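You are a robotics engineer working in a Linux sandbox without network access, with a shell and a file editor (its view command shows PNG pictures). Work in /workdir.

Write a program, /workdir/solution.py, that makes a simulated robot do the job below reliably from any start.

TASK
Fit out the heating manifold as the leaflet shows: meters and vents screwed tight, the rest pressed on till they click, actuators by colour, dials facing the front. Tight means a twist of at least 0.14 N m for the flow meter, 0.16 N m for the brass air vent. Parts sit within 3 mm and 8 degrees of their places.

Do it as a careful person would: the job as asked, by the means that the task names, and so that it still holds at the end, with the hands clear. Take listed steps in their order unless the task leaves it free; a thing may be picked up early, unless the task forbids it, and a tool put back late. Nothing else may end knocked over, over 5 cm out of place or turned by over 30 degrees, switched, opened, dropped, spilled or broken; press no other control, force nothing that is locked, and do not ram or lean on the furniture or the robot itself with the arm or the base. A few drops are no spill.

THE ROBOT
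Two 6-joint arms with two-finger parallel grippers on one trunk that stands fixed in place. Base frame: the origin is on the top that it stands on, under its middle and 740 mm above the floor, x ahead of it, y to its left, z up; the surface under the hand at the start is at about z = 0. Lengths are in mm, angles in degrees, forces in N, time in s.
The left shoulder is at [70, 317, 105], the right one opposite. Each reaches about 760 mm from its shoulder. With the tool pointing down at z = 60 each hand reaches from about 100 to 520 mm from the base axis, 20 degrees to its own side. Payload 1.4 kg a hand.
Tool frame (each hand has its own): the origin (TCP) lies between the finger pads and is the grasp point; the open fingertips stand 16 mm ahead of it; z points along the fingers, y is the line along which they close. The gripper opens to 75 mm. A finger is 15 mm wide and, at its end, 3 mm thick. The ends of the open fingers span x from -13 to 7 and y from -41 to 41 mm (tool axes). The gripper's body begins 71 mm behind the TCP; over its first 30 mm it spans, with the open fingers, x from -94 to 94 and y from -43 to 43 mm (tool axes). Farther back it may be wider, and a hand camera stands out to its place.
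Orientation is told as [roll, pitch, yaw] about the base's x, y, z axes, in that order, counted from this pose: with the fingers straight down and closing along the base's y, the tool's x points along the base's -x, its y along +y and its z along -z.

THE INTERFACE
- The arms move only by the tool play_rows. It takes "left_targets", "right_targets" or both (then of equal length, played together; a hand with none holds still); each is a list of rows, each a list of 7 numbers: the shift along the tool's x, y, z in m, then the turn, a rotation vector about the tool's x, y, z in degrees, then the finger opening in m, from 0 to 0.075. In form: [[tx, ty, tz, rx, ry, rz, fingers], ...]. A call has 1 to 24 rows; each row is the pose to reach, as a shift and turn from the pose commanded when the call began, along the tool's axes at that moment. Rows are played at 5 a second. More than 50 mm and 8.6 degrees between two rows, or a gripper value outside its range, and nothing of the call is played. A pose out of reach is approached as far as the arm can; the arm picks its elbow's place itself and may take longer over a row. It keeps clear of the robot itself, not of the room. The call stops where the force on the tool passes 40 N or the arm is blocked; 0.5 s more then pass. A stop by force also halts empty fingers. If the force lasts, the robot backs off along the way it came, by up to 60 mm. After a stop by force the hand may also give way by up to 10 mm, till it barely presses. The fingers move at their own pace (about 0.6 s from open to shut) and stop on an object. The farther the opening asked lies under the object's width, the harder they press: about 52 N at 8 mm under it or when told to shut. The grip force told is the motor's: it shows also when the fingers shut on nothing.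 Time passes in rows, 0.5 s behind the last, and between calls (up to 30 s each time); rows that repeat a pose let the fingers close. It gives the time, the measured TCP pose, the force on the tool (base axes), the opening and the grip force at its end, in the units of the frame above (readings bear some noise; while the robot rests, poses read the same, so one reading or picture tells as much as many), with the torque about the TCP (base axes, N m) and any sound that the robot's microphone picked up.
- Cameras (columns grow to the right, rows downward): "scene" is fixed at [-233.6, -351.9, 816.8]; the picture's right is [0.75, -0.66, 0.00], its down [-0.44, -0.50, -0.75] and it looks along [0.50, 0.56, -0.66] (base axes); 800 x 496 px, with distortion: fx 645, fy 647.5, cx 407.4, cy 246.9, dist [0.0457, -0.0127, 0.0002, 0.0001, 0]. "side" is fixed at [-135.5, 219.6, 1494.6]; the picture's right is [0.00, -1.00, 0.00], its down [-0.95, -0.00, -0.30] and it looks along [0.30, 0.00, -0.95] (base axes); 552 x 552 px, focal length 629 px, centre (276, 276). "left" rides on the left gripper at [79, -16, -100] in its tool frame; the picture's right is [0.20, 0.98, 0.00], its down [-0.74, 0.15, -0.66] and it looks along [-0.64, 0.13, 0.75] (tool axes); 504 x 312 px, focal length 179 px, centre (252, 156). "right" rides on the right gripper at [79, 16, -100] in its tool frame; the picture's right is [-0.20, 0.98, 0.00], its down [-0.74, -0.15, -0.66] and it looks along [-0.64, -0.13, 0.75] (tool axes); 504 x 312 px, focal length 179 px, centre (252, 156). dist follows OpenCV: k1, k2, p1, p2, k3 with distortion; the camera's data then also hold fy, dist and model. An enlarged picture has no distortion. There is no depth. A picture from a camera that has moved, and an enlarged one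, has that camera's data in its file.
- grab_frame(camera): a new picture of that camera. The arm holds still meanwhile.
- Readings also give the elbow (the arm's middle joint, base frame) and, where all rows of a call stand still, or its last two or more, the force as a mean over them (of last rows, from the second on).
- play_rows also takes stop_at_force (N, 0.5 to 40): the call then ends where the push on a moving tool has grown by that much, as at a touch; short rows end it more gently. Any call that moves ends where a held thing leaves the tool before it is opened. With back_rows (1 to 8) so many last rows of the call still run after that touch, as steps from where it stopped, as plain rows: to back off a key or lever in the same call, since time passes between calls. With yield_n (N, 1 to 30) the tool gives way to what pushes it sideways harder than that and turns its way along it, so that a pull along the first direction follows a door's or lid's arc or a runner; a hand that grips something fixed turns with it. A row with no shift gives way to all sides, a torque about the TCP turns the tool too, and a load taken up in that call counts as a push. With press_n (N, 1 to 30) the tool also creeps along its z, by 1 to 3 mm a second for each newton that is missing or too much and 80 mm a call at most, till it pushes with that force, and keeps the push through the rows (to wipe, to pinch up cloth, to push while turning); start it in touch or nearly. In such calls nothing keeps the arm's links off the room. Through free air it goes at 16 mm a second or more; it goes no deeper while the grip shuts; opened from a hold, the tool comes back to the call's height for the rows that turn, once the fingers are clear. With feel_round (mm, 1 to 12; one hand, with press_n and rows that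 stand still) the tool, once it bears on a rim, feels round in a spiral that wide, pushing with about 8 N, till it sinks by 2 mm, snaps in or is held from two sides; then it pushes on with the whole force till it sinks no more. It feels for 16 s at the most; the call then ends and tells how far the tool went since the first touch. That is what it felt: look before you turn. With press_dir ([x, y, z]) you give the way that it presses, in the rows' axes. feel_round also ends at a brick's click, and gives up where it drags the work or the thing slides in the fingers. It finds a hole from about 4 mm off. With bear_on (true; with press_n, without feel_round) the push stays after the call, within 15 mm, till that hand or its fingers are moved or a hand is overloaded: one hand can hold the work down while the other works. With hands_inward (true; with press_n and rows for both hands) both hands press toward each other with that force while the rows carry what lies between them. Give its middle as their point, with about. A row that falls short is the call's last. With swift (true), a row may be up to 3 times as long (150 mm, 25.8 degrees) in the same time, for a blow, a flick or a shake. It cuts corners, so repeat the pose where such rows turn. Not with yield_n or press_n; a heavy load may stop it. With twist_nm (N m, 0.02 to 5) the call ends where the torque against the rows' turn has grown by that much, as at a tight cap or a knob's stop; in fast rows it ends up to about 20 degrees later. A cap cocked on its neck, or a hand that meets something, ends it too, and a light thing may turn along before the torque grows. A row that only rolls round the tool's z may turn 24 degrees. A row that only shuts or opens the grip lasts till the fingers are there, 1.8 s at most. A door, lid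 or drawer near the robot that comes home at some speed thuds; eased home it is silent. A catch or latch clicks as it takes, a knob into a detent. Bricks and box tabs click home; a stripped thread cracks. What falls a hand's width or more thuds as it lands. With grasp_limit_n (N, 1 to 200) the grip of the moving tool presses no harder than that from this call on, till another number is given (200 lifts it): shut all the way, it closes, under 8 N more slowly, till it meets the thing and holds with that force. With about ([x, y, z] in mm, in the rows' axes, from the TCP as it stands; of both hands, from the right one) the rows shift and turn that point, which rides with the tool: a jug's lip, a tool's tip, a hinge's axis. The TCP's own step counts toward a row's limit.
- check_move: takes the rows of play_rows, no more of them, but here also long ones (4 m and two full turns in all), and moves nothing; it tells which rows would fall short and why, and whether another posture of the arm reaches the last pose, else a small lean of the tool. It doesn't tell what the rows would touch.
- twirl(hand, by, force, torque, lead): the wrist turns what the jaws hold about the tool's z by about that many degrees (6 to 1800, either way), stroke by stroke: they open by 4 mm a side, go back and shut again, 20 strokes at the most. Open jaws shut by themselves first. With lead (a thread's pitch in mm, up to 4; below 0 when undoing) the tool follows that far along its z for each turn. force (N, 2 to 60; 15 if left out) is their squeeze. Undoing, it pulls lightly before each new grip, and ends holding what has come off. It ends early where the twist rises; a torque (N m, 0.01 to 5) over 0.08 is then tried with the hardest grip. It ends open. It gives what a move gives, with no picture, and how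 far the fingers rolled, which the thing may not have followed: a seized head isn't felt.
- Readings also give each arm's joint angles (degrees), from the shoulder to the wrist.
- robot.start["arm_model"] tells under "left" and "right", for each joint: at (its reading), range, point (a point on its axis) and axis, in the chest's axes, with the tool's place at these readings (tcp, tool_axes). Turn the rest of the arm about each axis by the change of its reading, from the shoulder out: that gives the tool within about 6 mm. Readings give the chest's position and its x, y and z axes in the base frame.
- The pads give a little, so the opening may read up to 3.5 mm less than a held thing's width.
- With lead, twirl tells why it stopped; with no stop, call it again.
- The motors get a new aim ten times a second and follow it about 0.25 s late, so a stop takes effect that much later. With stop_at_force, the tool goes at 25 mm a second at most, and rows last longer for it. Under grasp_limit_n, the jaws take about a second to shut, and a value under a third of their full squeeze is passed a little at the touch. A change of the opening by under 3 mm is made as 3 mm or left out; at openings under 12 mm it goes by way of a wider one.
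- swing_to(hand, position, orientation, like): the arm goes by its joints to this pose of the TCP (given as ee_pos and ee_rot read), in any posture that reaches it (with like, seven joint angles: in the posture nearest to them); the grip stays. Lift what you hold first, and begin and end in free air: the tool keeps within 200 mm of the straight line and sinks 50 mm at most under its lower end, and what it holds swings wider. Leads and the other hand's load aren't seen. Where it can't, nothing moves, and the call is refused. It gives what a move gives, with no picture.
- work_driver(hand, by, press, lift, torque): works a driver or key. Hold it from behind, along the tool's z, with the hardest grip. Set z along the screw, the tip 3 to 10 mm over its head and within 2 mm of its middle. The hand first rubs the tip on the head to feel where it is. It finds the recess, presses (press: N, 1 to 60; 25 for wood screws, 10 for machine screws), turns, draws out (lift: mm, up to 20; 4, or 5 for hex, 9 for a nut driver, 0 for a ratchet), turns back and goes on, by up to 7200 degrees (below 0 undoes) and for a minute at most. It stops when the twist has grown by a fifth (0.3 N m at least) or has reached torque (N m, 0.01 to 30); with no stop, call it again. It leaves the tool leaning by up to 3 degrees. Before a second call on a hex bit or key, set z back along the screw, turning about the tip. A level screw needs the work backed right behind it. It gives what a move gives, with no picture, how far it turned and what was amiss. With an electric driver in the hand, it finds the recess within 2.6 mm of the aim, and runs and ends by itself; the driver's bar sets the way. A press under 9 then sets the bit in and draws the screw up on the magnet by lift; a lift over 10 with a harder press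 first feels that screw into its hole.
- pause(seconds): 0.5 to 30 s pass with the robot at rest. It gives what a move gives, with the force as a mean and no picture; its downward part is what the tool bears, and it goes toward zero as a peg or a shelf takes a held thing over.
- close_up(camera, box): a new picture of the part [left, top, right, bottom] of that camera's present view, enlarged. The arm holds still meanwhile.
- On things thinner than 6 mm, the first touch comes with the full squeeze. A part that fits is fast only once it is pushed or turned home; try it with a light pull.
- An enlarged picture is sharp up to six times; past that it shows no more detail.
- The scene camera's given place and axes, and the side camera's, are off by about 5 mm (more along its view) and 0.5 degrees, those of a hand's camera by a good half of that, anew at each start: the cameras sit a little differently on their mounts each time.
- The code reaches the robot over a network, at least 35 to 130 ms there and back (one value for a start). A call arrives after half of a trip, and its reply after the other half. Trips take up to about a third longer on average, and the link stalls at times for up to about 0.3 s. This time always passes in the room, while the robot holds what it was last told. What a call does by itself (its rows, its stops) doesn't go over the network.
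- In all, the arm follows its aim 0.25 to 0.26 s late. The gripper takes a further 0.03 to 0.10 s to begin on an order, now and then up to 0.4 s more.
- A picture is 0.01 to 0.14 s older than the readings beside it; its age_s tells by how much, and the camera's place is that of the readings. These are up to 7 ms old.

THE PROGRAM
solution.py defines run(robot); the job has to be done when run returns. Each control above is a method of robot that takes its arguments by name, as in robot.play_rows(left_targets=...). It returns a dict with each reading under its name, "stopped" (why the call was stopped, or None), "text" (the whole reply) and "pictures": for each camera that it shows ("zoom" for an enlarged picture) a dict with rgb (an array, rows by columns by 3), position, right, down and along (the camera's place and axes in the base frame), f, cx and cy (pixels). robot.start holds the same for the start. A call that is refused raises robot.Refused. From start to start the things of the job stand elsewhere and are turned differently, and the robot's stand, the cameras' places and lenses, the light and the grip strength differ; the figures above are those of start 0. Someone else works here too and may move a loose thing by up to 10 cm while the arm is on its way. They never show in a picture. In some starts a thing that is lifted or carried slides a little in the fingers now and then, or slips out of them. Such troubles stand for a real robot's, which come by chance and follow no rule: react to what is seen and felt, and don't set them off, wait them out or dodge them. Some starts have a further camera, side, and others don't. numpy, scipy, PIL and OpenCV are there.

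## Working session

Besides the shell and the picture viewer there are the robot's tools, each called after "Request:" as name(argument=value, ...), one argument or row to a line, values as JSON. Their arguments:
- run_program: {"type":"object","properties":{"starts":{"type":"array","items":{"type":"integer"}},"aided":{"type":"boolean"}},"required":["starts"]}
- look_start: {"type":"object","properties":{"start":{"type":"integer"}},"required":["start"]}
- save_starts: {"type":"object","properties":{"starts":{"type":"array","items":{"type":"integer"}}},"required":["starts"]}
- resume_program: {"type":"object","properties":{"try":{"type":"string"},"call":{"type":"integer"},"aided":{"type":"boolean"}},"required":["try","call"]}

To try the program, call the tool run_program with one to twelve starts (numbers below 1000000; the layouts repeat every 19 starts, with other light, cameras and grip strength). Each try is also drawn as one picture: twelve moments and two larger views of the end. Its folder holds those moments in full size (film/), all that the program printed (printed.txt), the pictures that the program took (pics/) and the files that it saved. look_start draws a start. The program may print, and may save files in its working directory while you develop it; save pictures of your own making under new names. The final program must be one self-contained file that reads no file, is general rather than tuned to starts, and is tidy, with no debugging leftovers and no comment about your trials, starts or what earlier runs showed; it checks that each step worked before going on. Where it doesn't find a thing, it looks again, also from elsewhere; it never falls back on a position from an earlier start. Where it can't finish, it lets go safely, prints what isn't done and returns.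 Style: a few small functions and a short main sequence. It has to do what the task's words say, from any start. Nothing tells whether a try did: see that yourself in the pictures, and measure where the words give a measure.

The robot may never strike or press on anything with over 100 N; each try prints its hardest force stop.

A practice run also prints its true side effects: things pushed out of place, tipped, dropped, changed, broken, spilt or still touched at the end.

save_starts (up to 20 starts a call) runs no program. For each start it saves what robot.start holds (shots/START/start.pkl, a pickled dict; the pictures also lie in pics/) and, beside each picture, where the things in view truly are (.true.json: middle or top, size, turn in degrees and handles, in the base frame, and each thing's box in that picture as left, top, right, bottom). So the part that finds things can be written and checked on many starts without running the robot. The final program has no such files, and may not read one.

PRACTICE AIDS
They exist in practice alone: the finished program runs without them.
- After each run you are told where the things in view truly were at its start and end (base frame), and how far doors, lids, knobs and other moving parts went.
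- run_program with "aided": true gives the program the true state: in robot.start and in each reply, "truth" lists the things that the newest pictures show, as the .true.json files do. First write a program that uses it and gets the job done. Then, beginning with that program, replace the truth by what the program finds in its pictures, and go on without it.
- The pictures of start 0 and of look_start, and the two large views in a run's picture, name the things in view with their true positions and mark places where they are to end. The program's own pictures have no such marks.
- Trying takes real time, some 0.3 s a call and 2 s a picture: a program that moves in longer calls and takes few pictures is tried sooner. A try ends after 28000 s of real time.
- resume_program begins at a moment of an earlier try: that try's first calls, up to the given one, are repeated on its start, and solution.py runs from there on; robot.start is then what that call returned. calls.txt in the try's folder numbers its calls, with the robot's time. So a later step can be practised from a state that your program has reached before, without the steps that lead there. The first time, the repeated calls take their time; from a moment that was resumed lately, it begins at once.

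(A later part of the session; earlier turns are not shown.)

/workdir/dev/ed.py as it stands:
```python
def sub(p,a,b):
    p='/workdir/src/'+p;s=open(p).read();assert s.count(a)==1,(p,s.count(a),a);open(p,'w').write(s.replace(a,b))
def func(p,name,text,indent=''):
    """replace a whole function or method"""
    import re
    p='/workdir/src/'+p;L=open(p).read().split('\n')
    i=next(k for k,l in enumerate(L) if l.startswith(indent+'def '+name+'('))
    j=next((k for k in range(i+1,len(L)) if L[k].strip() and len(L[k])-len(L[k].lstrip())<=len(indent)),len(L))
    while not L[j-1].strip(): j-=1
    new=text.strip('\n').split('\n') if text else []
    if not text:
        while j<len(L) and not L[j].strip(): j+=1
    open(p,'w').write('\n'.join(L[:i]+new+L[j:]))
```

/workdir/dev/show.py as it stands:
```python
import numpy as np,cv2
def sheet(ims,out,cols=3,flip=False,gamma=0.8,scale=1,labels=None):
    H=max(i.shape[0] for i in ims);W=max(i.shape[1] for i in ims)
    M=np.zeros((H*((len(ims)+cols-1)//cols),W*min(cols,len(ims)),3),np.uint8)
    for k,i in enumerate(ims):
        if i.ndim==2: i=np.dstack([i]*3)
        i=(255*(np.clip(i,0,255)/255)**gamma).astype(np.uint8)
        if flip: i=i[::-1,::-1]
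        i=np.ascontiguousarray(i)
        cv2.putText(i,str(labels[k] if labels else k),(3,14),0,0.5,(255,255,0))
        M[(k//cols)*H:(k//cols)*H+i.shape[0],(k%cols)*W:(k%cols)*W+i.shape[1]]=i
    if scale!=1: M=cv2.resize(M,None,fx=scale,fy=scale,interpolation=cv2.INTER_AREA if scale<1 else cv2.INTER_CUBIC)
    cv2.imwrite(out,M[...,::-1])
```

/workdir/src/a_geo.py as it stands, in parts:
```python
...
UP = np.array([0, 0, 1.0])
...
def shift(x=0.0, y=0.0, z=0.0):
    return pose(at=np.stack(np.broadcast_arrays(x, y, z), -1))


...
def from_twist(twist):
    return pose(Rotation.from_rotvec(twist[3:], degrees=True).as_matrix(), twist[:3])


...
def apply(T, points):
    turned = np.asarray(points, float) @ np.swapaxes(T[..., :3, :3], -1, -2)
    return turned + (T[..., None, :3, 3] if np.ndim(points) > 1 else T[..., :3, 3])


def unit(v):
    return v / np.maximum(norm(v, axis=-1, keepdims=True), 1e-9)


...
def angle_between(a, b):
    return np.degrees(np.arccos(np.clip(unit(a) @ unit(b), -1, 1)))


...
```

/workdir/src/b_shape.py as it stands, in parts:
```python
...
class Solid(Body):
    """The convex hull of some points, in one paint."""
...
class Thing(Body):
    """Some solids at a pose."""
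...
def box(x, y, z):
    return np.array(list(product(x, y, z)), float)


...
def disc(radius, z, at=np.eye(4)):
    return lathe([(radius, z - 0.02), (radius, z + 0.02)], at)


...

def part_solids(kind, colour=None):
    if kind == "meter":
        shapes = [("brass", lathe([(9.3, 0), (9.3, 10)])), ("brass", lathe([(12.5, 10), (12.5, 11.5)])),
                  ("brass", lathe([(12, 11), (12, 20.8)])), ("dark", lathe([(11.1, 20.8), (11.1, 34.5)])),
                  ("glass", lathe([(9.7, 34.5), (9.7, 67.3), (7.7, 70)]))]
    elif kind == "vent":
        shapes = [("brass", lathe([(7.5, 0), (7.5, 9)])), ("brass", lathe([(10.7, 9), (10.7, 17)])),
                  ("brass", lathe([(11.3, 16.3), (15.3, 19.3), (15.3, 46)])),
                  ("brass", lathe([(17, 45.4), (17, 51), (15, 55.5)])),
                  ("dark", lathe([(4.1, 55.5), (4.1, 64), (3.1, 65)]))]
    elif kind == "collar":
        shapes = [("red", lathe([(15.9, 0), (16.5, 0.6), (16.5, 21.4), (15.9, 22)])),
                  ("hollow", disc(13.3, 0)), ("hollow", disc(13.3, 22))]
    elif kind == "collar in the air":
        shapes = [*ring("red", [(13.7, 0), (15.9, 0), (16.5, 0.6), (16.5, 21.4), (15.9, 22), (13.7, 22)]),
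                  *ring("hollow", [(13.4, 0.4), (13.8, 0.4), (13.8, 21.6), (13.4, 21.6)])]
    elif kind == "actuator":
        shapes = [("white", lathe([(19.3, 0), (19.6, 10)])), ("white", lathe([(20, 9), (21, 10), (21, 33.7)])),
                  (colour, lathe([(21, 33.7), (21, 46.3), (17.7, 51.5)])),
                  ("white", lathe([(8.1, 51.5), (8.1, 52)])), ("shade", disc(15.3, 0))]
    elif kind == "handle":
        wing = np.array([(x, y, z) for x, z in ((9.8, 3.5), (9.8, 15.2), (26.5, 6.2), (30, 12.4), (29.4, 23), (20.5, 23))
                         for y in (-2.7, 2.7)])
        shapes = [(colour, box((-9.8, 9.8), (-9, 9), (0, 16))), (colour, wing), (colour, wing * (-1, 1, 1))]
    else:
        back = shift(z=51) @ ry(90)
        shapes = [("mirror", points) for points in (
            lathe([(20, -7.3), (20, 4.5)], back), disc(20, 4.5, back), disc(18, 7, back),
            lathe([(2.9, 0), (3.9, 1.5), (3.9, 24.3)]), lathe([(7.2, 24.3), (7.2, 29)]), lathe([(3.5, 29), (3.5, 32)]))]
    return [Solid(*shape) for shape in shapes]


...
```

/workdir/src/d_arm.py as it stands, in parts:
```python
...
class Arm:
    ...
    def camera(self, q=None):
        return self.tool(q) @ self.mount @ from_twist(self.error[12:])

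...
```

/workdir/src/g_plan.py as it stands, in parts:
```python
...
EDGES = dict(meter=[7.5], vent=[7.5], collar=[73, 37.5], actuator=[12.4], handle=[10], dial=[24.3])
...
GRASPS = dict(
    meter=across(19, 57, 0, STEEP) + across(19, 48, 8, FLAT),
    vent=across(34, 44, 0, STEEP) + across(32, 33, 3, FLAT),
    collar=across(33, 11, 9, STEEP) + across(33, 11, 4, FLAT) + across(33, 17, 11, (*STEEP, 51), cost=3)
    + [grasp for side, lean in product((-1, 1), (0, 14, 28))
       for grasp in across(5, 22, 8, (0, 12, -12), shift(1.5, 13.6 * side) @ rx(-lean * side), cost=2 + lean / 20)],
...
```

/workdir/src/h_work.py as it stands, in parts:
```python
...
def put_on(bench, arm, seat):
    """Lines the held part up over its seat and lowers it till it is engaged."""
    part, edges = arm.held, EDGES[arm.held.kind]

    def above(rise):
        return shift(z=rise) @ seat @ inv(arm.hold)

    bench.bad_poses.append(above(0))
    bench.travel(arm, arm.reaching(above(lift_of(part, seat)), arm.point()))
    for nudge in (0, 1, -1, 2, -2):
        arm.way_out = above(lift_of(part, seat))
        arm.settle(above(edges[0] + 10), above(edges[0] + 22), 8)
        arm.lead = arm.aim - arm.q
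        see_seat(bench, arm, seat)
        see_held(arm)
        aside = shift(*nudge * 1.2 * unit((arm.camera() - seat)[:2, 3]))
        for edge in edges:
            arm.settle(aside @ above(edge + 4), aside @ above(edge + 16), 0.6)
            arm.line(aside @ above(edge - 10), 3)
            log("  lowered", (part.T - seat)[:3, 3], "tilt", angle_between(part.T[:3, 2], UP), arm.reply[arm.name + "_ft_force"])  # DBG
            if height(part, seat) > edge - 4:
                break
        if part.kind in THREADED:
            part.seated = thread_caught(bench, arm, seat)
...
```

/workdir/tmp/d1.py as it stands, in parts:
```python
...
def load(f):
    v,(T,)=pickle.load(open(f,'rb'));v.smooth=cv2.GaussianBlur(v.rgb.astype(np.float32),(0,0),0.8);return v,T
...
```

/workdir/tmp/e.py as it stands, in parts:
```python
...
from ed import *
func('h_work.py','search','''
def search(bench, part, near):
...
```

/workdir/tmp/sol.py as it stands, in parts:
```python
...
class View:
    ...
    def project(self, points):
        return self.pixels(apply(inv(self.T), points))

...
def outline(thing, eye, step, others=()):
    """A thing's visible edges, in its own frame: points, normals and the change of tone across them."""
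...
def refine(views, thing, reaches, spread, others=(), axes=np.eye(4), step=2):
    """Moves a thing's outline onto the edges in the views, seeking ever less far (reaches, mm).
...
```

View /workdir/tmp/s.png

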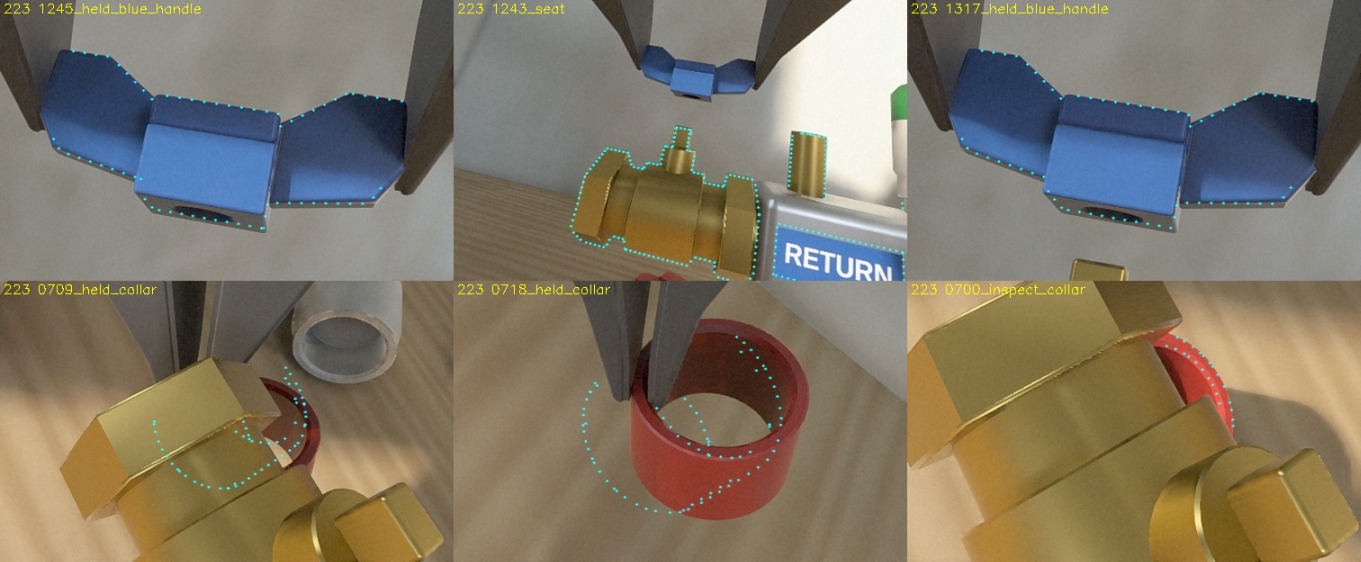

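```bash
cd /workdir; sed -n 8,22p src/e_bench.py; grep -n "TONES\b" -A6 src/b_shape.py | head -24; cat > tmp/h5.py <<'E'
import sys,pickle
sys.path[:0]=['/workdir/src','/workdir/dev']
from h_work import *
from show import sheet
np.set_printoptions(precision=1)
D=pickle.load(open('tmp/h210.pkl','rb'));ims=[]
def draw(v,th,others):
    im=v.rgb.copy();P,N,E=outline(th,v.T[:3,3],1.5,others)
    for u in v.project(apply(th.T,P)): cv2.circle(im,tuple(((u-0.5)*16).astype(int).tolist()),10,(255,255,0),-1,cv2.LINE_AA,4)
    return im[::-1,::-1]
base=part_solids('handle','blue')
wing=np.array([(x,y,z-k) for x,z in ((9.8,3.5),(26.5,6.2)) for y in (-2.7,2.7) for k in (0,0.1)])
under=[Solid('mirror',p) for p in (box((-9.8,9.8),(-9,9),(-0.1,0)),wing,wing*(-1,1,1))]
hole=[Solid('dark',disc(4.7,-0.2))];hole2=[Solid('mirror',disc(4.7,-0.2))]
for name,S in dict(plain=base,under=base+under,both=base+under+hole,both2=base+under+hole2,hole=base+hole2).items():
    for v,w,T,tool,width in D:
        true=T@from_twist(np.array([-0.2,-0.8,-0.3,1.5,-0.3,0.6]));out=[]
        for d in ([0]*6,[0,0,2.5,0,0,0],[1.5,0,-2,0,4,0],[-1.5,0,0,0,-5,0]):
            F=tool@from_twist(np.array(d,float))@inv(tool)@T
            for k in range(2): F,s=refine([v],Thing(S,F),[3,2,1,0.7],[2,1.5,2,1.5,4,1.5],w.gripper,tool)
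            out.append(f"{s:.2f} {apply(inv(true),F[:3,3])}")
        print(name,*out)
    ims.append(draw(v,Thing(S,F),w.gripper))
sheet(ims,'tmp/s.png',3,gamma=0.6,scale=0.9)
E
python tmp/h5.py
```

```text
class Part(Thing):
    """A part of the kit. Its pose is None while its place is unknown."""

    def __init__(self, kind, colour):
        super().__init__(part_solids(kind, colour))
        self.kind, self.colour, self.balls = kind, colour, filling(self.solids)
        self.lifted_solids = part_solids("collar in the air") if kind == "collar" else self.solids
        self.bulk = np.array([0, 0, dict(dial=51, handle=8).get(kind, self.middle[2])])
        self.seated = self.fitted = self.doubted = False
        self.name = f"{colour} {kind}" if colour else kind


class Bench:
plain 0.89 [ 0.1 -0.6 -0.1] 0.89 [ 0.1 -0.8 -0. ] 0.86 [-0.  -0.1 -0.3] 0.89 [ 0.1 -0.7 -0.1]
plain 0.78 [ 0.1 -1.1  0. ] 0.76 [ 0.1 -1.6  0.2] 0.75 [ 0.  -0.5 -0.2] 0.45 [ 0.2 -2.5  0.7]
under 0.84 [ 0.1 -0.8  0. ] 0.83 [ 0.1 -1.   0. ] 0.85 [ 0.  -0.5 -0.1] 0.83 [ 0.1 -0.9  0. ]
under 0.85 [ 0.1 -1.2  0.1] 0.84 [ 0.1 -1.4  0.1] 0.86 [ 0.  -0.8 -0.1] 0.85 [ 0.1 -1.4  0.1]
both 0.77 [ 0.1 -0.9  0. ] 0.80 [ 0.1 -1.   0.1] 0.80 [ 0.  -0.6 -0.1] 0.80 [ 0.1 -0.9  0.1]
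both 0.82 [ 0.1 -1.3  0.1] 0.85 [ 0.1 -1.5  0.1] 0.83 [ 0.  -0.9 -0. ] 0.82 [ 0.1 -1.4  0.1]
both2 0.85 [ 0.  -0.9  0. ] 0.85 [ 0.1 -1.   0.1] 0.84 [ 0.  -0.6 -0.1] 0.83 [ 0.1 -0.9  0.1]
both2 0.85 [ 0.1 -1.3  0.1] 0.85 [ 0.1 -1.5  0.2] 0.85 [ 0.  -0.9 -0. ] 0.85 [ 0.1 -1.4  0.1]
hole 0.82 [ 0.1 -0.8 -0. ] 0.85 [ 0.2 -1.   0.1] 0.78 [ 0.  -0.1 -0.3] 0.81 [ 0.1 -0.8 -0. ]
hole 0.74 [ 0.2 -1.2  0.1] 0.67 [ 0.1 -1.9  0.3] 0.41 [-0.1  3.4 -0.2] 0.47 [ 0.3 -2.8  0.8]
```

```bash
cd /workdir; cat > dev/rests.py <<'E'
import glob,re,sys,numpy as np,collections
sys.path[:0]=['/workdir/src','/workdir/dev']
from g_plan import *
R=collections.defaultdict(list)
for f in sorted(glob.glob('runs/0*/log.txt')):
    if f[5:8]<sys.argv[1]: continue
    g=None
    for l in open(f):
        m=re.match(r'\s*\d+\s+pick (?:\w+ )?(meter|vent|collar|actuator|handle|dial) \[.*\] \S+ (left|right) (\d+)',l)
        if m: g=(m[1],int(m[3]),m[2]);n=0
        m=re.match(r'\s*\d+\s+rests \[(.*)\]',l)
        if m and g:
            v=np.array(m[1].split(),float);n+=1
            if v[2]<EDGES[g[0]][-1]-3.2 and g[1]<len(GRASPS[g[0]]):
                G=GRASPS[g[0]][g[1]];p=int(round(angle_between(G.tool[:3,2],-UP)/25)*25)
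                R[g[0],G.width,p].append((v[0],v[1]*(1 if g[2]=='left' else -1),n));g=None
for k in sorted(R):
    a=np.array(R[k]);print(k,len(a),a[:,:2].mean(0).round(1),a[:,:2].std(0).round(1),'tries',a[:,2].mean().round(1),a[:,2].max())
E
python dev/rests.py 058
```

```text
('actuator', 42, 25) 90 [-0.2  0.2] [0.5 0.8] tries 1.0 1.0
('actuator', 42, 50) 55 [-0.1  0.1] [0.6 1. ] tries 1.0 1.0
('actuator', 42, 75) 15 [0.1 0.4] [0.9 0.7] tries 1.2 2.0
('collar', 33, 0) 98 [-0.1  0. ] [0.6 0.7] tries 1.0 1.0
('collar', 33, 25) 10 [ 0.2 -0.8] [0.6 0.6] tries 1.0 1.0
('dial', 40, 50) 12 [1.3 0.4] [1.1 1.2] tries 1.0 1.0
('dial', 40, 75) 57 [ 1.3 -0.5] [1.2 1.1] tries 1.2 5.0
('dial', 40, 100) 4 [ 0.2 -0.4] [0.5 0.8] tries 1.0 1.0
('handle', 60, 50) 25 [1.3 0.4] [1.2 0.6] tries 1.2 4.0
('handle', 60, 75) 25 [2.7 0.6] [1.2 0.8] tries 2.2 15.0
```

```bash
cd /workdir; python - <<'E'
import sys;sys.path[:0]=['dev']
from ed import *
sub('h_work.py','for nudge in (0, 1, -1, 2, -2):','for nudge in (0, -2.2, 2.2, -4.4, 4.4):')
sub('h_work.py','aside = shift(*nudge * 1.2 * unit((arm.camera() - seat)[:2, 3]))','aside = shift(*nudge * unit((arm.camera() - seat)[:3, 3])[:2])')
sub('e_bench.py','self.lifted_solids = part_solids("collar in the air") if kind == "collar" else self.solids','self.lifted_solids = part_solids(kind, colour, lifted=True)')
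sub('b_shape.py','def part_solids(kind, colour=None):\n','def part_solids(kind, colour=None, lifted=False):\n    """A part\'s shape; off the table, a collar can be seen through and a handle\'s underside shines."""\n')
sub('b_shape.py','    elif kind == "collar":\n','    elif kind == "collar" and not lifted:\n')
sub('b_shape.py','    elif kind == "collar in the air":\n','    elif kind == "collar":\n')
sub('b_shape.py','''        shapes = [(colour, box((-9.8, 9.8), (-9, 9), (0, 16))), (colour, wing), (colour, wing * (-1, 1, 1))]
''','''        shapes = [(colour, points) for points in (box((-9.8, 9.8), (-9, 9), (0, 16)), wing, wing * (-1, 1, 1))]
        undersides = [points[points[:, 2] < 7] for _, points in shapes if lifted]
        shapes += [("mirror", np.r_[points, points - 0.1 * UP]) for points in undersides]
''')
E
grep -n "in the air" src/*.py; cat src/f_find.py; sed -n 20,125p src/e_bench.py
```

```text
from e_bench import *
# ---------------------------------------------------------------- finding the parts

CELL = 3
RESTS = dict(meter=[ry(92), shift(z=18)], vent=[ry(87), shift(z=19)], collar=[shift(), ry(90)],
             actuator=[shift(), ry(90), ry(180)], handle=[rx(90), shift(), rx(180)], dial=[ry(-90), shift()])
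# The paints by which a part is spotted (None is its own colour, "mirror" any grey), and how far up its axis they lie.
MARKS = dict(meter={"glass": 60}, vent={"brass": 40}, collar={"red": 11}, actuator={None: 44, "mirror": 14},
             handle={None: 12}, dial={"mirror": 51})


def rests(part):
    """The poses in which a part can stand or lie (meters and vents stand in the rack), its middle over the origin."""
    return [shift(*-apply(T, part.middle)[:2], T[2, 3] - apply(T, part.points)[:, 2].min()) @ T for T in RESTS[part.kind]]


def all_round(part, T):
    """Whether a part looks the same however it is turned about the vertical."""
    return part.kind not in ("handle", "dial") and abs(T[2, 2]) > 0.9


def cells(bench, height, every=1):
    """A level sheet of points over the bench."""
    x, y = np.mgrid[-340:455:CELL * every, -640:695:CELL * every]
    return apply(bench.manifold.T, np.dstack([x, y, np.full(x.shape, height)]))


def screens(bench):
    return [thing for thing in (bench.manifold, bench.leaflet, *bench.placed(POSTS)) if thing.T is not None]


def top_view(bench, views, height):
    """How the tone of each cell differs from that of its surroundings, merged from the views."""
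    points = cells(bench, height)
    total, weight = np.zeros(points.shape), np.zeros(points.shape[:2])
    for view in views:
        worth = view.worth(points, screens(bench))
        total, weight = total + worth[..., None] * np.log(sample(view.smooth, view.project(points)) + 6), weight + worth
    seen = weight > 0.003
    merged = np.exp(total / np.maximum(weight, 1e-9)[..., None]) - 6
    merged[~seen] = np.median(merged[seen], axis=0) if seen.any() else PAINTS["table"]
    return (tone(merged) - tone(cv2.medianBlur(merged.clip(0, 255).astype(np.uint8), 41))) * seen[..., None]


def resemblance(change, tones, mirror):
    """How much better these tones explain a change of tone than the bare table does, and the most that they could."""
    expected = tones - TONES["table"]
    if mirror:
        change, expected = (v - 0.85 * v.mean(-1, keepdims=True) for v in (change, expected))
    return norm(change, axis=-1) - norm(change - expected, axis=-1), norm(expected, axis=-1)


def patches(change, paint):
    """How clearly each cell of a top view lies in a patch of this paint."""
    gained, most = resemblance(change, TONES[paint], paint == "mirror")
    return cv2.GaussianBlur(np.maximum(gained / most, -0.3).astype(np.float32), (0, 0), 5 / CELL)


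def peaks(points, match):
    top = (match == cv2.dilate(match, np.ones((13, 13)))) & (match > 0.05)
    return points[top][np.argsort(-match[top])]


def best_views(views, point, things, count):
    around = point + box((-28, 0, 28), (-28, 0, 28), (5,))[None]
    worth = np.array([view.worth(around, things)[0] for view in views])
    worth = np.minimum(worth.max(1), 0.6) * (worth > 0).mean(1) ** 5
    return [views[k] for k in np.argsort(-worth)[:count] if worth[k] > 0.15 * worth.max()]


def colour_evidence(view, thing, others):
    """How much better a thing explains the colours in a view than the bare bench does, and the most that it could."""
    middle, across = thing.centre(), view.T[:3, :2].T
    points = middle + grid(*[np.linspace(-1.4, 1.4, 32) * thing.radius] * 2).T @ across
    points = points[view.shows(view.project(points))]
    first, _ = cast([thing, *others, *view.gripper], view.T[:3, 3], points)
    own = np.array([solid in thing.solids for solid in first], bool)
    if not own.any() or all(first):
        return 0.0, 1e-6
    tones = sample(view.tones(1), view.project(points)[None])[0]
    change = tones[own] - np.median(tones[~first.astype(bool)], axis=0)
    paints = [solid.paint for solid in first[own]]
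    evidence = resemblance(change, np.array([TONES[paint] for paint in paints]), "mirror" in paints)
    return np.sum(evidence, axis=1) * (thing.radius * 2.8 / 31) ** 2


def racked(T):
    return 12 < T[2, 3] < 30 and T[2, 2] > 0.9


def has_room(part, T, others):
    return clearance(others, balls_at(shift(z=10 * racked(T)) @ T, part.balls)[None])[0] > -7


def fit_at(views, part, rest, mark, place, others):
    """The best pose of a part that rests with a mark near a place, and how well the views bear it out."""
    trial, tries = Thing(part.solids), []
    x, y = grid(*[range(-15, 16, 3)] * 2)
    for yaw in [0] if all_round(part, rest) else range(0, 360, 20):
        turned = rz(yaw) @ rest
        trial.T = shift(*(place - apply(turned, (0, 0, mark)))[:2]) @ turned
        poses = shift(x, y) @ trial.T
        scores = sum(rate_poses(view, trial, poses, 2) for view in views[:3])
        if has_room(part, poses[scores.argmax()], others):
            tries.append((scores.max(), poses[scores.argmax()]))
    found = [(None, 0, 0, 0)]
    for _, trial.T in sorted(tries, key=lambda t: -t[0])[:3]:
        trial.T, _ = refine(views, trial, [5, 4, 3], [6, 6, 1, 0.2, 0.2, 12], others, step=3)
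        found.append((trial.T, *judge(views, trial, others)))
    return max(found, key=lambda f: f[1] * f[3])


def judge(views, thing, others):
    """How well views bear a thing out: edges, likeness of the colours and the weight of that evidence."""
    x, y = grid(*[(-4, -2, 0, 2, 4)] * 2)
    poses, edges, colours = shift(x, y) @ thing.T, [], []
    for view in views:
        scores = rate_poses(view, thing, poses, 1.5, [*others, *view.gripper], 3)
        edges.append(scores.max())
        colours.append(colour_evidence(view, Thing(thing.solids, poses[scores.argmax()]), others))
    gained, most = np.mean(colours, axis=0)
    return np.mean(edges), gained / most, gained


def likely_places(bench, top, part, rest, others, count):
    """A part's marks, and where they may be if it rests so: over the rack's holes, or where a top view has their paint."""
    for paint, mark in MARKS[part.kind].items():
        height = apply(rest, (0, 0, mark))[2]
        if racked(rest):
            places = apply(bench.rack.T, np.insert(RACK_HOLES[part.kind], 2, height, axis=1))
        else:
            height = 15 * round((height + 4) / 15)
            places = peaks(cells(bench, height), patches(top(height), paint or part.colour))
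        free = (clearance(others, np.insert(places, 3, 0, axis=1)[:, None]) > 4) & (places[:, 0] > -20)
        yield from ((mark, place) for place in places[free][:count])


def sightings(bench, views, top, part, count):
    """Poses that a part may have, each with the weight of the evidence for it."""
    found, others = [], bench.visible() + bench.placed(POSTS)
    for rest in rests(part):
        for mark, place in likely_places(bench, top, part, rest, others + bench.placed(STAND), count):
            near = best_views(views, place, screens(bench), 4)
            if near:
                T, edges, likeness, weight = fit_at(near, part, rest, mark, place, others)
                log(f"    {part.name} {place.round()} {edges:.2f} {likeness:.2f} {weight:.0f}")  # DBG
                if racked(rest) and edges > 0.35:
                    found.append((edges * max(weight, 200), T))
                elif edges > 0.3 and edges * likeness > (0.05 if part.kind in RACK_HOLES else 0.12):
                    rare = T[2, 2] < -0.9 or part.kind == "dial" and T[2, 2] > 0.9
                    found.append((edges * weight * (0.4 if rare else 1), T))
    return found


def locate(bench, views):
    """Gives a place to each part without one that the views show."""
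    top = cache(partial(top_view, bench, views))
    for greys in (False, True, True):
        missing = [part for part in bench.parts if part.T is None and (greys or part.kind != "dial")]
        found = [(weight, name, T) for name, part in {part.name: part for part in missing}.items()
                 for weight, T in sightings(bench, views, top, part, 4 + sum(p.name == name for p in missing))]
        for weight, name, T in sorted(found, key=lambda entry: -entry[0]):
            part = next((part for part in missing if part.name == name and part.T is None), None)
            if part and has_room(part, T, bench.visible()):
                part.T = T
                log("  found", name, part.centre().round(), weight)  # DBG


def locate_anew(bench, views, points):
    """Finds the parts that lay among some points of the table afresh; one that is not seen keeps its place if that is free."""
    before = {part: part.T for part in bench.parts if part.T is not None and not (part.seated or racked(part.T))
              and norm(points - part.centre(), axis=-1).min() < 40}
    for part in before:
        part.T = None
    locate(bench, views)
    for (part, T), twin in product(before.items(), bench.parts):
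        if twin.name == part.name and twin.T is None and has_room(twin, T, bench.visible()):
            twin.T = T


def find_leaflet(bench):
    leaflet, middle = bench.leaflet, bench.manifold.T @ shift(210, -330)
    leaflet.T = middle
    views = best_views(bench.views, middle[:3, 3], [bench.manifold], 5)
    x, y, yaw = grid(range(-60, 61, 5), range(-150, 151, 5), range(-14, 15, 2))
    poses = middle @ shift(x, y) @ rz(yaw)
    scores = sum(rate_poses(view, leaflet, poses, 3, [bench.manifold, *view.gripper], 8) for view in views)
    leaflet.T = poses[scores.argmax()]
    log("leaflet", scores.max() / len(views), to_twist(inv(bench.manifold.T) @ leaflet.T))  # DBG


def find_rack(bench):
    """Finds the rack by the meters and vents that stand in it."""
    points, top = cells(bench, 60), top_view(bench, bench.views, 60)
    match = dict(meter=patches(top, "glass"), vent=patches(top, "brass"))
    anchors = peaks(points, match["meter"])[:12]
    k, x, y, yaw = grid(range(len(anchors)), (-4, 0, 4), (-4, 0, 4), range(-60, 61, 2))
    poses = shift(*anchors[k.astype(int), :2].T) @ shift(x, y) @ rz(yaw) @ shift(64)
    scores = 0
    for kind, holes in RACK_HOLES.items():
        at = apply(inv(bench.manifold.T) @ poses, np.insert(holes, 2, 0, axis=1))
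        corner = apply(inv(bench.manifold.T), points[0, 0])
        scores = scores + sample(match[kind], (at - corner)[..., 1::-1] / CELL + 0.5).clip(-0.1, 0.4).sum(1)
    stock = {part: shift(*hole) @ rests(part)[1] for kind, holes in RACK_HOLES.items()
             for part, hole in zip((part for part in bench.parts if part.kind == kind), holes)}
    full = Thing(RACK + [Solid(s.paint, apply(T, s.points)) for part, T in stock.items() for s in part.solids],
                 poses[scores.argmax()])
    views = best_views(bench.views, full.centre(), screens(bench), 5)
    bench.rack.T, _ = refine(views, full, [8, 6, 5, 4, 3], [6, 6, 0.5, 0.1, 0.1, 5], [bench.manifold], step=3)
    log("rack", scores.max(), _, to_twist(inv(bench.manifold.T) @ bench.rack.T))  # DBG
    for part, T in stock.items():
        part.T = bench.rack.T @ T


def tour(bench, points, views, most, enough=0.25):
    """Adds pictures to the views till a sheet of points has been seen well enough."""
    seen = sum((view.worth(points, screens(bench)) for view in views), np.zeros(points.shape[:2]))
    for arm in sorted(bench.arms, key=lambda arm: norm(points.mean((0, 1)) - arm.foot[:3, 3])):
        pool, flat = bench.lookouts(arm), points.reshape(-1, 3)
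        gains = np.vstack([steepness(arm.camera(some)[:, 2, 3:] - flat[:, 2], in_sight(arm, some, flat)).astype(np.float32)
                           for some in np.array_split(pool, 16)])
        gains *= (norm(flat - arm.foot[:3, 3], axis=1) < 700) & (flat[:, 0] > 0)
        novelty = np.ones(len(pool))
        for _ in range(most):
            worth = (1 - np.exp(-gains / 0.25)) @ np.exp(-seen.ravel() / enough) / len(flat) * novelty
            if worth.max() < 0.006:
                break
            novelty = np.minimum(novelty, unlike(pool, pool[worth.argmax()]) / 60)
            with suppress(Setback):
                bench.travel(arm, pool[worth.argmax()])
                views.append(arm.look())
                seen += views[-1].worth(points, screens(bench))
        bench.park(arm)


def read_labels(bench):
    """The colours of the rear bar's labels, from left to right."""
    spots = apply(bench.manifold.T @ BARS[1], np.array([box((-19.2,), (y - 17, y, y + 17), (57, 73)) for y in PORTS])[:, :, None])
    changes = np.zeros((4, 3))
    for view in bench.views:
        flat = spots.reshape(-1, 3)
        _, depth = cast([bench.manifold, *view.gripper], view.T[:3, 3], flat)
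        clear = (depth > norm(flat - view.T[:3, 3], axis=1) - 1) & view.shows(view.project(flat))
        if clear.all() and view.T[0, 3] < flat[0, 0] - 60:
            tones = np.median(sample(view.tones(1), view.project(flat).reshape(4, -1, 2)), axis=1)
            changes += tones - tones.mean(0)
    return max(permutations(ZONES), key=lambda order: (changes * [TONES[colour] for colour in order]).sum())


def survey(bench):
    """Learns where everything is."""
    for _ in range(3):
        find_manifold(bench)
        bench.views = []
        for arm in bench.arms:
            bench.park(arm)
        if all(calibrate(bench, arm) for arm in bench.arms):
            break
    else:
        raise Setback("the manifold was not found")
    for enough in (0.25, 1):
        tour(bench, cells(bench, 10, 12), bench.views, 12, enough)
        for part in bench.parts:
            part.T = None
        find_leaflet(bench)
        find_rack(bench)
        locate(bench, bench.views)
        if all(part.T is not None for part in bench.parts):
            break
    bench.zones = read_labels(bench)
    bench.manifold = Thing(bench.manifold.solids + label_solids(bench.zones), bench.manifold.T)
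    bench.unexplored = []


class Bench:
    """All that is known of the workplace."""

    def __init__(self, robot):
        self.robot, self.sounds = robot, []
        self.arms = [Arm(robot, name, self.sounds) for name in ("left", "right")]
        self.manifold, self.parts = Thing(bar_solids(0) + bar_solids(1)), [Part(*entry) for entry in KIT]
        self.table = block((-200, 900), (-1200, 1200), (-60, -5))
        self.leaflet, self.rack = Thing(LEAFLET), Thing(RACK)
        self.walls, self.unexplored, self.views, self.bad_poses = [], [], [], []

    def visible(self, *but):
        return [t for t in (self.manifold, self.leaflet, self.rack, *self.parts) if t.T is not None and t not in but]

    def placed(self, things):
        """Parts of the robot's stand as they lie among the other things, whose places are tied to the manifold's."""
        offset = shift(*np.mean([arm.error[:2] for arm in self.arms], axis=0))
        return [Thing(thing.solids, offset @ thing.T) for thing in things]

    def obstacles(self, arm, but=None, parked=True):
        return [self.table, *self.walls, *self.unexplored, *self.visible(but),
                *(other.hull(PARKED if parked else other.q) for other in self.arms if other is not arm)]

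    def overview(self):
        picture = self.robot.grab_frame(camera="scene")["pictures"]["scene"]
        return View(picture, camera_pose(picture))

    def travel(self, arm, goal):
        """Takes an arm to a posture through free air."""
        if not np.isfinite(goal).all():
            raise Setback("a pose is out of reach")
        arm.withdraw()
        for other in self.arms:
            if other is not arm and norm(other.aim - PARKED) > 1 and norm(goal - PARKED) > 1:
                self.park(other)
        arm.local, arm.lead = np.eye(4), np.zeros(6)
        things, start, rise = self.obstacles(arm, arm.held, False), arm.aim, np.array([0, -1, 0, 0, 0, 0])
        routes = [[start + a * rise, (start + goal + (a + b) * rise) / 2, goal + b * rise]
                  for a, b in sorted(product((0, 10, 22, 36), repeat=2), key=sum)]
        best = (-np.inf,)
        for k in range(300):
            route = routes[k] if k < len(routes) else best[2] + RNG.normal(0, 12, (3, 6)) * (RNG.random((3, 1)) < 0.5)
            route = np.clip(route, np.minimum(LOWEST + 3, np.minimum(start, goal)), np.maximum(HIGHEST - 3, goal))
            best = max(best, (*route_margins(arm, things, [start, *route, goal]), route), key=lambda b: b[0])
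            if best[0] > -4:
                break
        log("   route", k, *best[:2]) if k > 15 else 0  # DBG
        if best[1] < -3:
            raise Setback("there is no free way")
        route = lowered(self, arm, things, np.array([start, *best[2], goal]))[1:-1] if arm.held else best[2]
        arm.play([*np.repeat(route, 2, 0), goal, goal, goal])

    def park(self, arm):
        self.travel(arm, PARKED)

    def lookouts(self, arm):
        """Postures high above the bench from which the hand camera looks down on it."""
        q = RNG.uniform((-95, -45, 25, -20, 40, -108), (95, 60, 150, 83, 140, 108), (80000, 6))
        cameras = np.vstack([arm.camera(some) for some in np.split(q, 10)])
        q = q[(cameras[:, 2, 2] < -0.2) & (cameras[:, 2, 3] > 200) & (cameras[:, 2, 3] < 400)][:8000]
        gaps = clearance(self.obstacles(arm), arm.balls(q, 75), 30)
        return q[(gaps >= 30) & (arm.self_gaps(q, 75) > 20) & (reserve(q) > 2)]


def route_margins(arm, things, route, room=28):
    """How much more room a route has than it should have, and than it must have; its ends may be tight."""
    path = np.r_[[route[0]], arm.spaced(route, 20, 6)]
    load = balls_at(arm.hold, arm.held.balls) if arm.held else np.zeros((0, 4))
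    gaps = np.min([clearance(things, arm.balls(path, arm.opening, load), room + 2),
                   arm.self_gaps(path, arm.opening) + room - 22, outreach(path) + room - 58], 0)
    gone = np.r_[0, np.cumsum(norm(np.diff(arm.tool(path)[:, :3, 3], axis=0), axis=1))]
    from_ends = np.array([gone, gone[-1] - gone])
    should, must = (gaps - np.minimum((np.minimum(gaps[[0, -1]], least)[:, None] + 0.15 * from_ends).min(0), most)
                    for least, most in ((room + 2, room), (3, 10)))
    return should.min() + np.minimum(should, 0).mean(), must.min()


def carrying_risk(bench, arm, route):
    """How long and how high the held part's way is, and how near to the table's edge and to the gap between the bars."""
    shares = np.linspace(0, 1, 5)[1:, None]
    postures = np.vstack([route[0], *(a + (b - a) * shares for a, b in zip(route, route[1:]))])
    places = apply(arm.tool(postures) @ arm.hold, arm.held.middle)
    steps = norm(np.diff(places, axis=0), axis=1) + norm(np.diff(postures, axis=0), axis=1)
    middles = (places[1:] + places[:-1]) / 2
    x, y, z = apply(inv(bench.manifold.T), middles).T
    from_traps = np.array([np.hypot(x - 50, y - np.clip(y, -130, 170)), middles[:, 0]])
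    return steps @ (np.maximum(z + 20, 60) * (1 + 5 * np.exp(-from_traps / 80).sum(0)))


def lowered(bench, arm, things, route):
    """A route changed bit by bit so that the held part would not fall far, with more room for the arm to sag."""
    def cost(route):
        should, must = route_margins(arm, things, route, 36)
        return carrying_risk(bench, arm, route) * (1 - 0.04 * min(should + 3, 0) - min(must, 0))

    route = np.insert(route, range(1, len(route)), (route[1:] + route[:-1]) / 2, 0)
    least, spare, inner = cost(route), np.array([3, 3, 20, 3, 8, 3]), np.arange(len(route) - 2)[:, None]
    for _ in range(1200):
        trial, share = route.copy(), np.maximum(1 - abs(inner - RNG.choice(inner)) / RNG.choice((1, 1, 2, 4)), 0)
        q = route[1:-1] + ((route[:-2] + route[2:]) / 2 - route[1:-1]) * share * RNG.random() * (RNG.random() < 0.4)
        q = arm.joints(shift(*(share * RNG.normal((0, 0, -0.3), 1) * RNG.choice((12, 30, 70, 150))).T) @ arm.tool(q))
        trial[1:-1] = np.clip(q + share * RNG.normal(0, 6, 6) * (RNG.random() < 0.3), LOWEST + spare, HIGHEST - spare)
        if carrying_risk(bench, arm, trial) < least:
            least, route = min((least, route), (cost(trial), trial), key=lambda entry: entry[0])
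```

```bash
cd /workdir; cat dev/cfg.py; cat dev/x3.py; wc -l src/*.py; ls runs | tail -15; df -h . | tail -1; free -m
```

```text
steps=range(18);halt=True
"""whole job, or part of it; dev/cfg.py tells what"""
import sys,pickle,time,glob,os,traceback
sys.path[:0]=['/workdir/src','/workdir/dev']
from h_work import *
import h_work,dbg
from dbg import Spy
def run(robot):
    cfg={};exec(open('/workdir/dev/cfg.py').read(),cfg)
    t0=time.process_time();todo=cfg.get('steps',range(18))
    if robot.start['time']>0:
        f=min(cfg['states'],key=lambda f:abs(pickle.load(open(f,'rb')).time-robot.start['time']))
        import fix;b=fix.update(pickle.load(open(f,"rb")));b.robot=Spy(robot,int(os.path.basename(f)[:4]))
        for a in b.arms: a.robot=b.robot
        todo=[k for k in todo if k>=b.step]
    else:
        b=Bench(Spy(robot));b.step=0;survey(b);keep('survey',b,True);todo=cfg.get('only',todo)
    S=seats(b);out=[]
    if 'exp' in cfg:
        cfg.update({k:v for k,v in globals().items() if k not in cfg});cfg['exp'](b,S);keep('end',b);return
    if cfg.get('drop'):
        STATE['rng']=np.random.default_rng(int(abs(sum(robot.start['left_ee_pos']))*100)+cfg.get('seed',0));travel=Bench.travel
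        def carry(self,arm,goal):
            STATE['carrying']=arm.held and arm.grasp.width
            try: travel(self,arm,goal)
            finally: STATE['carrying']=None
        Bench.travel=carry
    for k in todo:
        b.step=k;c=STATE['calls'];STATE['armed']=cfg.get('drop')
        ok=install(b,*S[k]);out.append(f"{k}{'' if ok else ' FAILED'}")
        if not ok and cfg.get('halt',True): break
    b.step+=1;keep('end',b)
    clear_hands(b)
    L=open('log.txt').read().split('\n')
    print('steps',len(out),[o for o in out if 'F' in o],'calls',STATE['calls'],'MB',__import__('resource').getrusage(0).ru_maxrss//1024,'cpu',round(time.process_time()-t0),[l.replace('!! SETBACK ','').replace(' actuator','').strip()[:34] for l in L if 'SETBACK' in l and 'injected' not in l][:9])
    71 src/a_geo.py
   213 src/b_shape.py
   194 src/c_sight.py
   254 src/d_arm.py
   208 src/e_bench.py
   272 src/f_find.py
   185 src/g_plan.py
   594 src/h_work.py
  1991 total
070_start212
070_start213
071_start208
072_start210
073_start210
074_start214
074_start215
074_start216
074_start217
074_start218
074_start219
074_start220
074_start221
074_start222
074_start223
/dev/vda        252G   21G   61G  26% /
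               total        used        free      shared  buff/cache   available
Mem:            3984         377        3396          13         456        3607
Swap:              0           0           0
```

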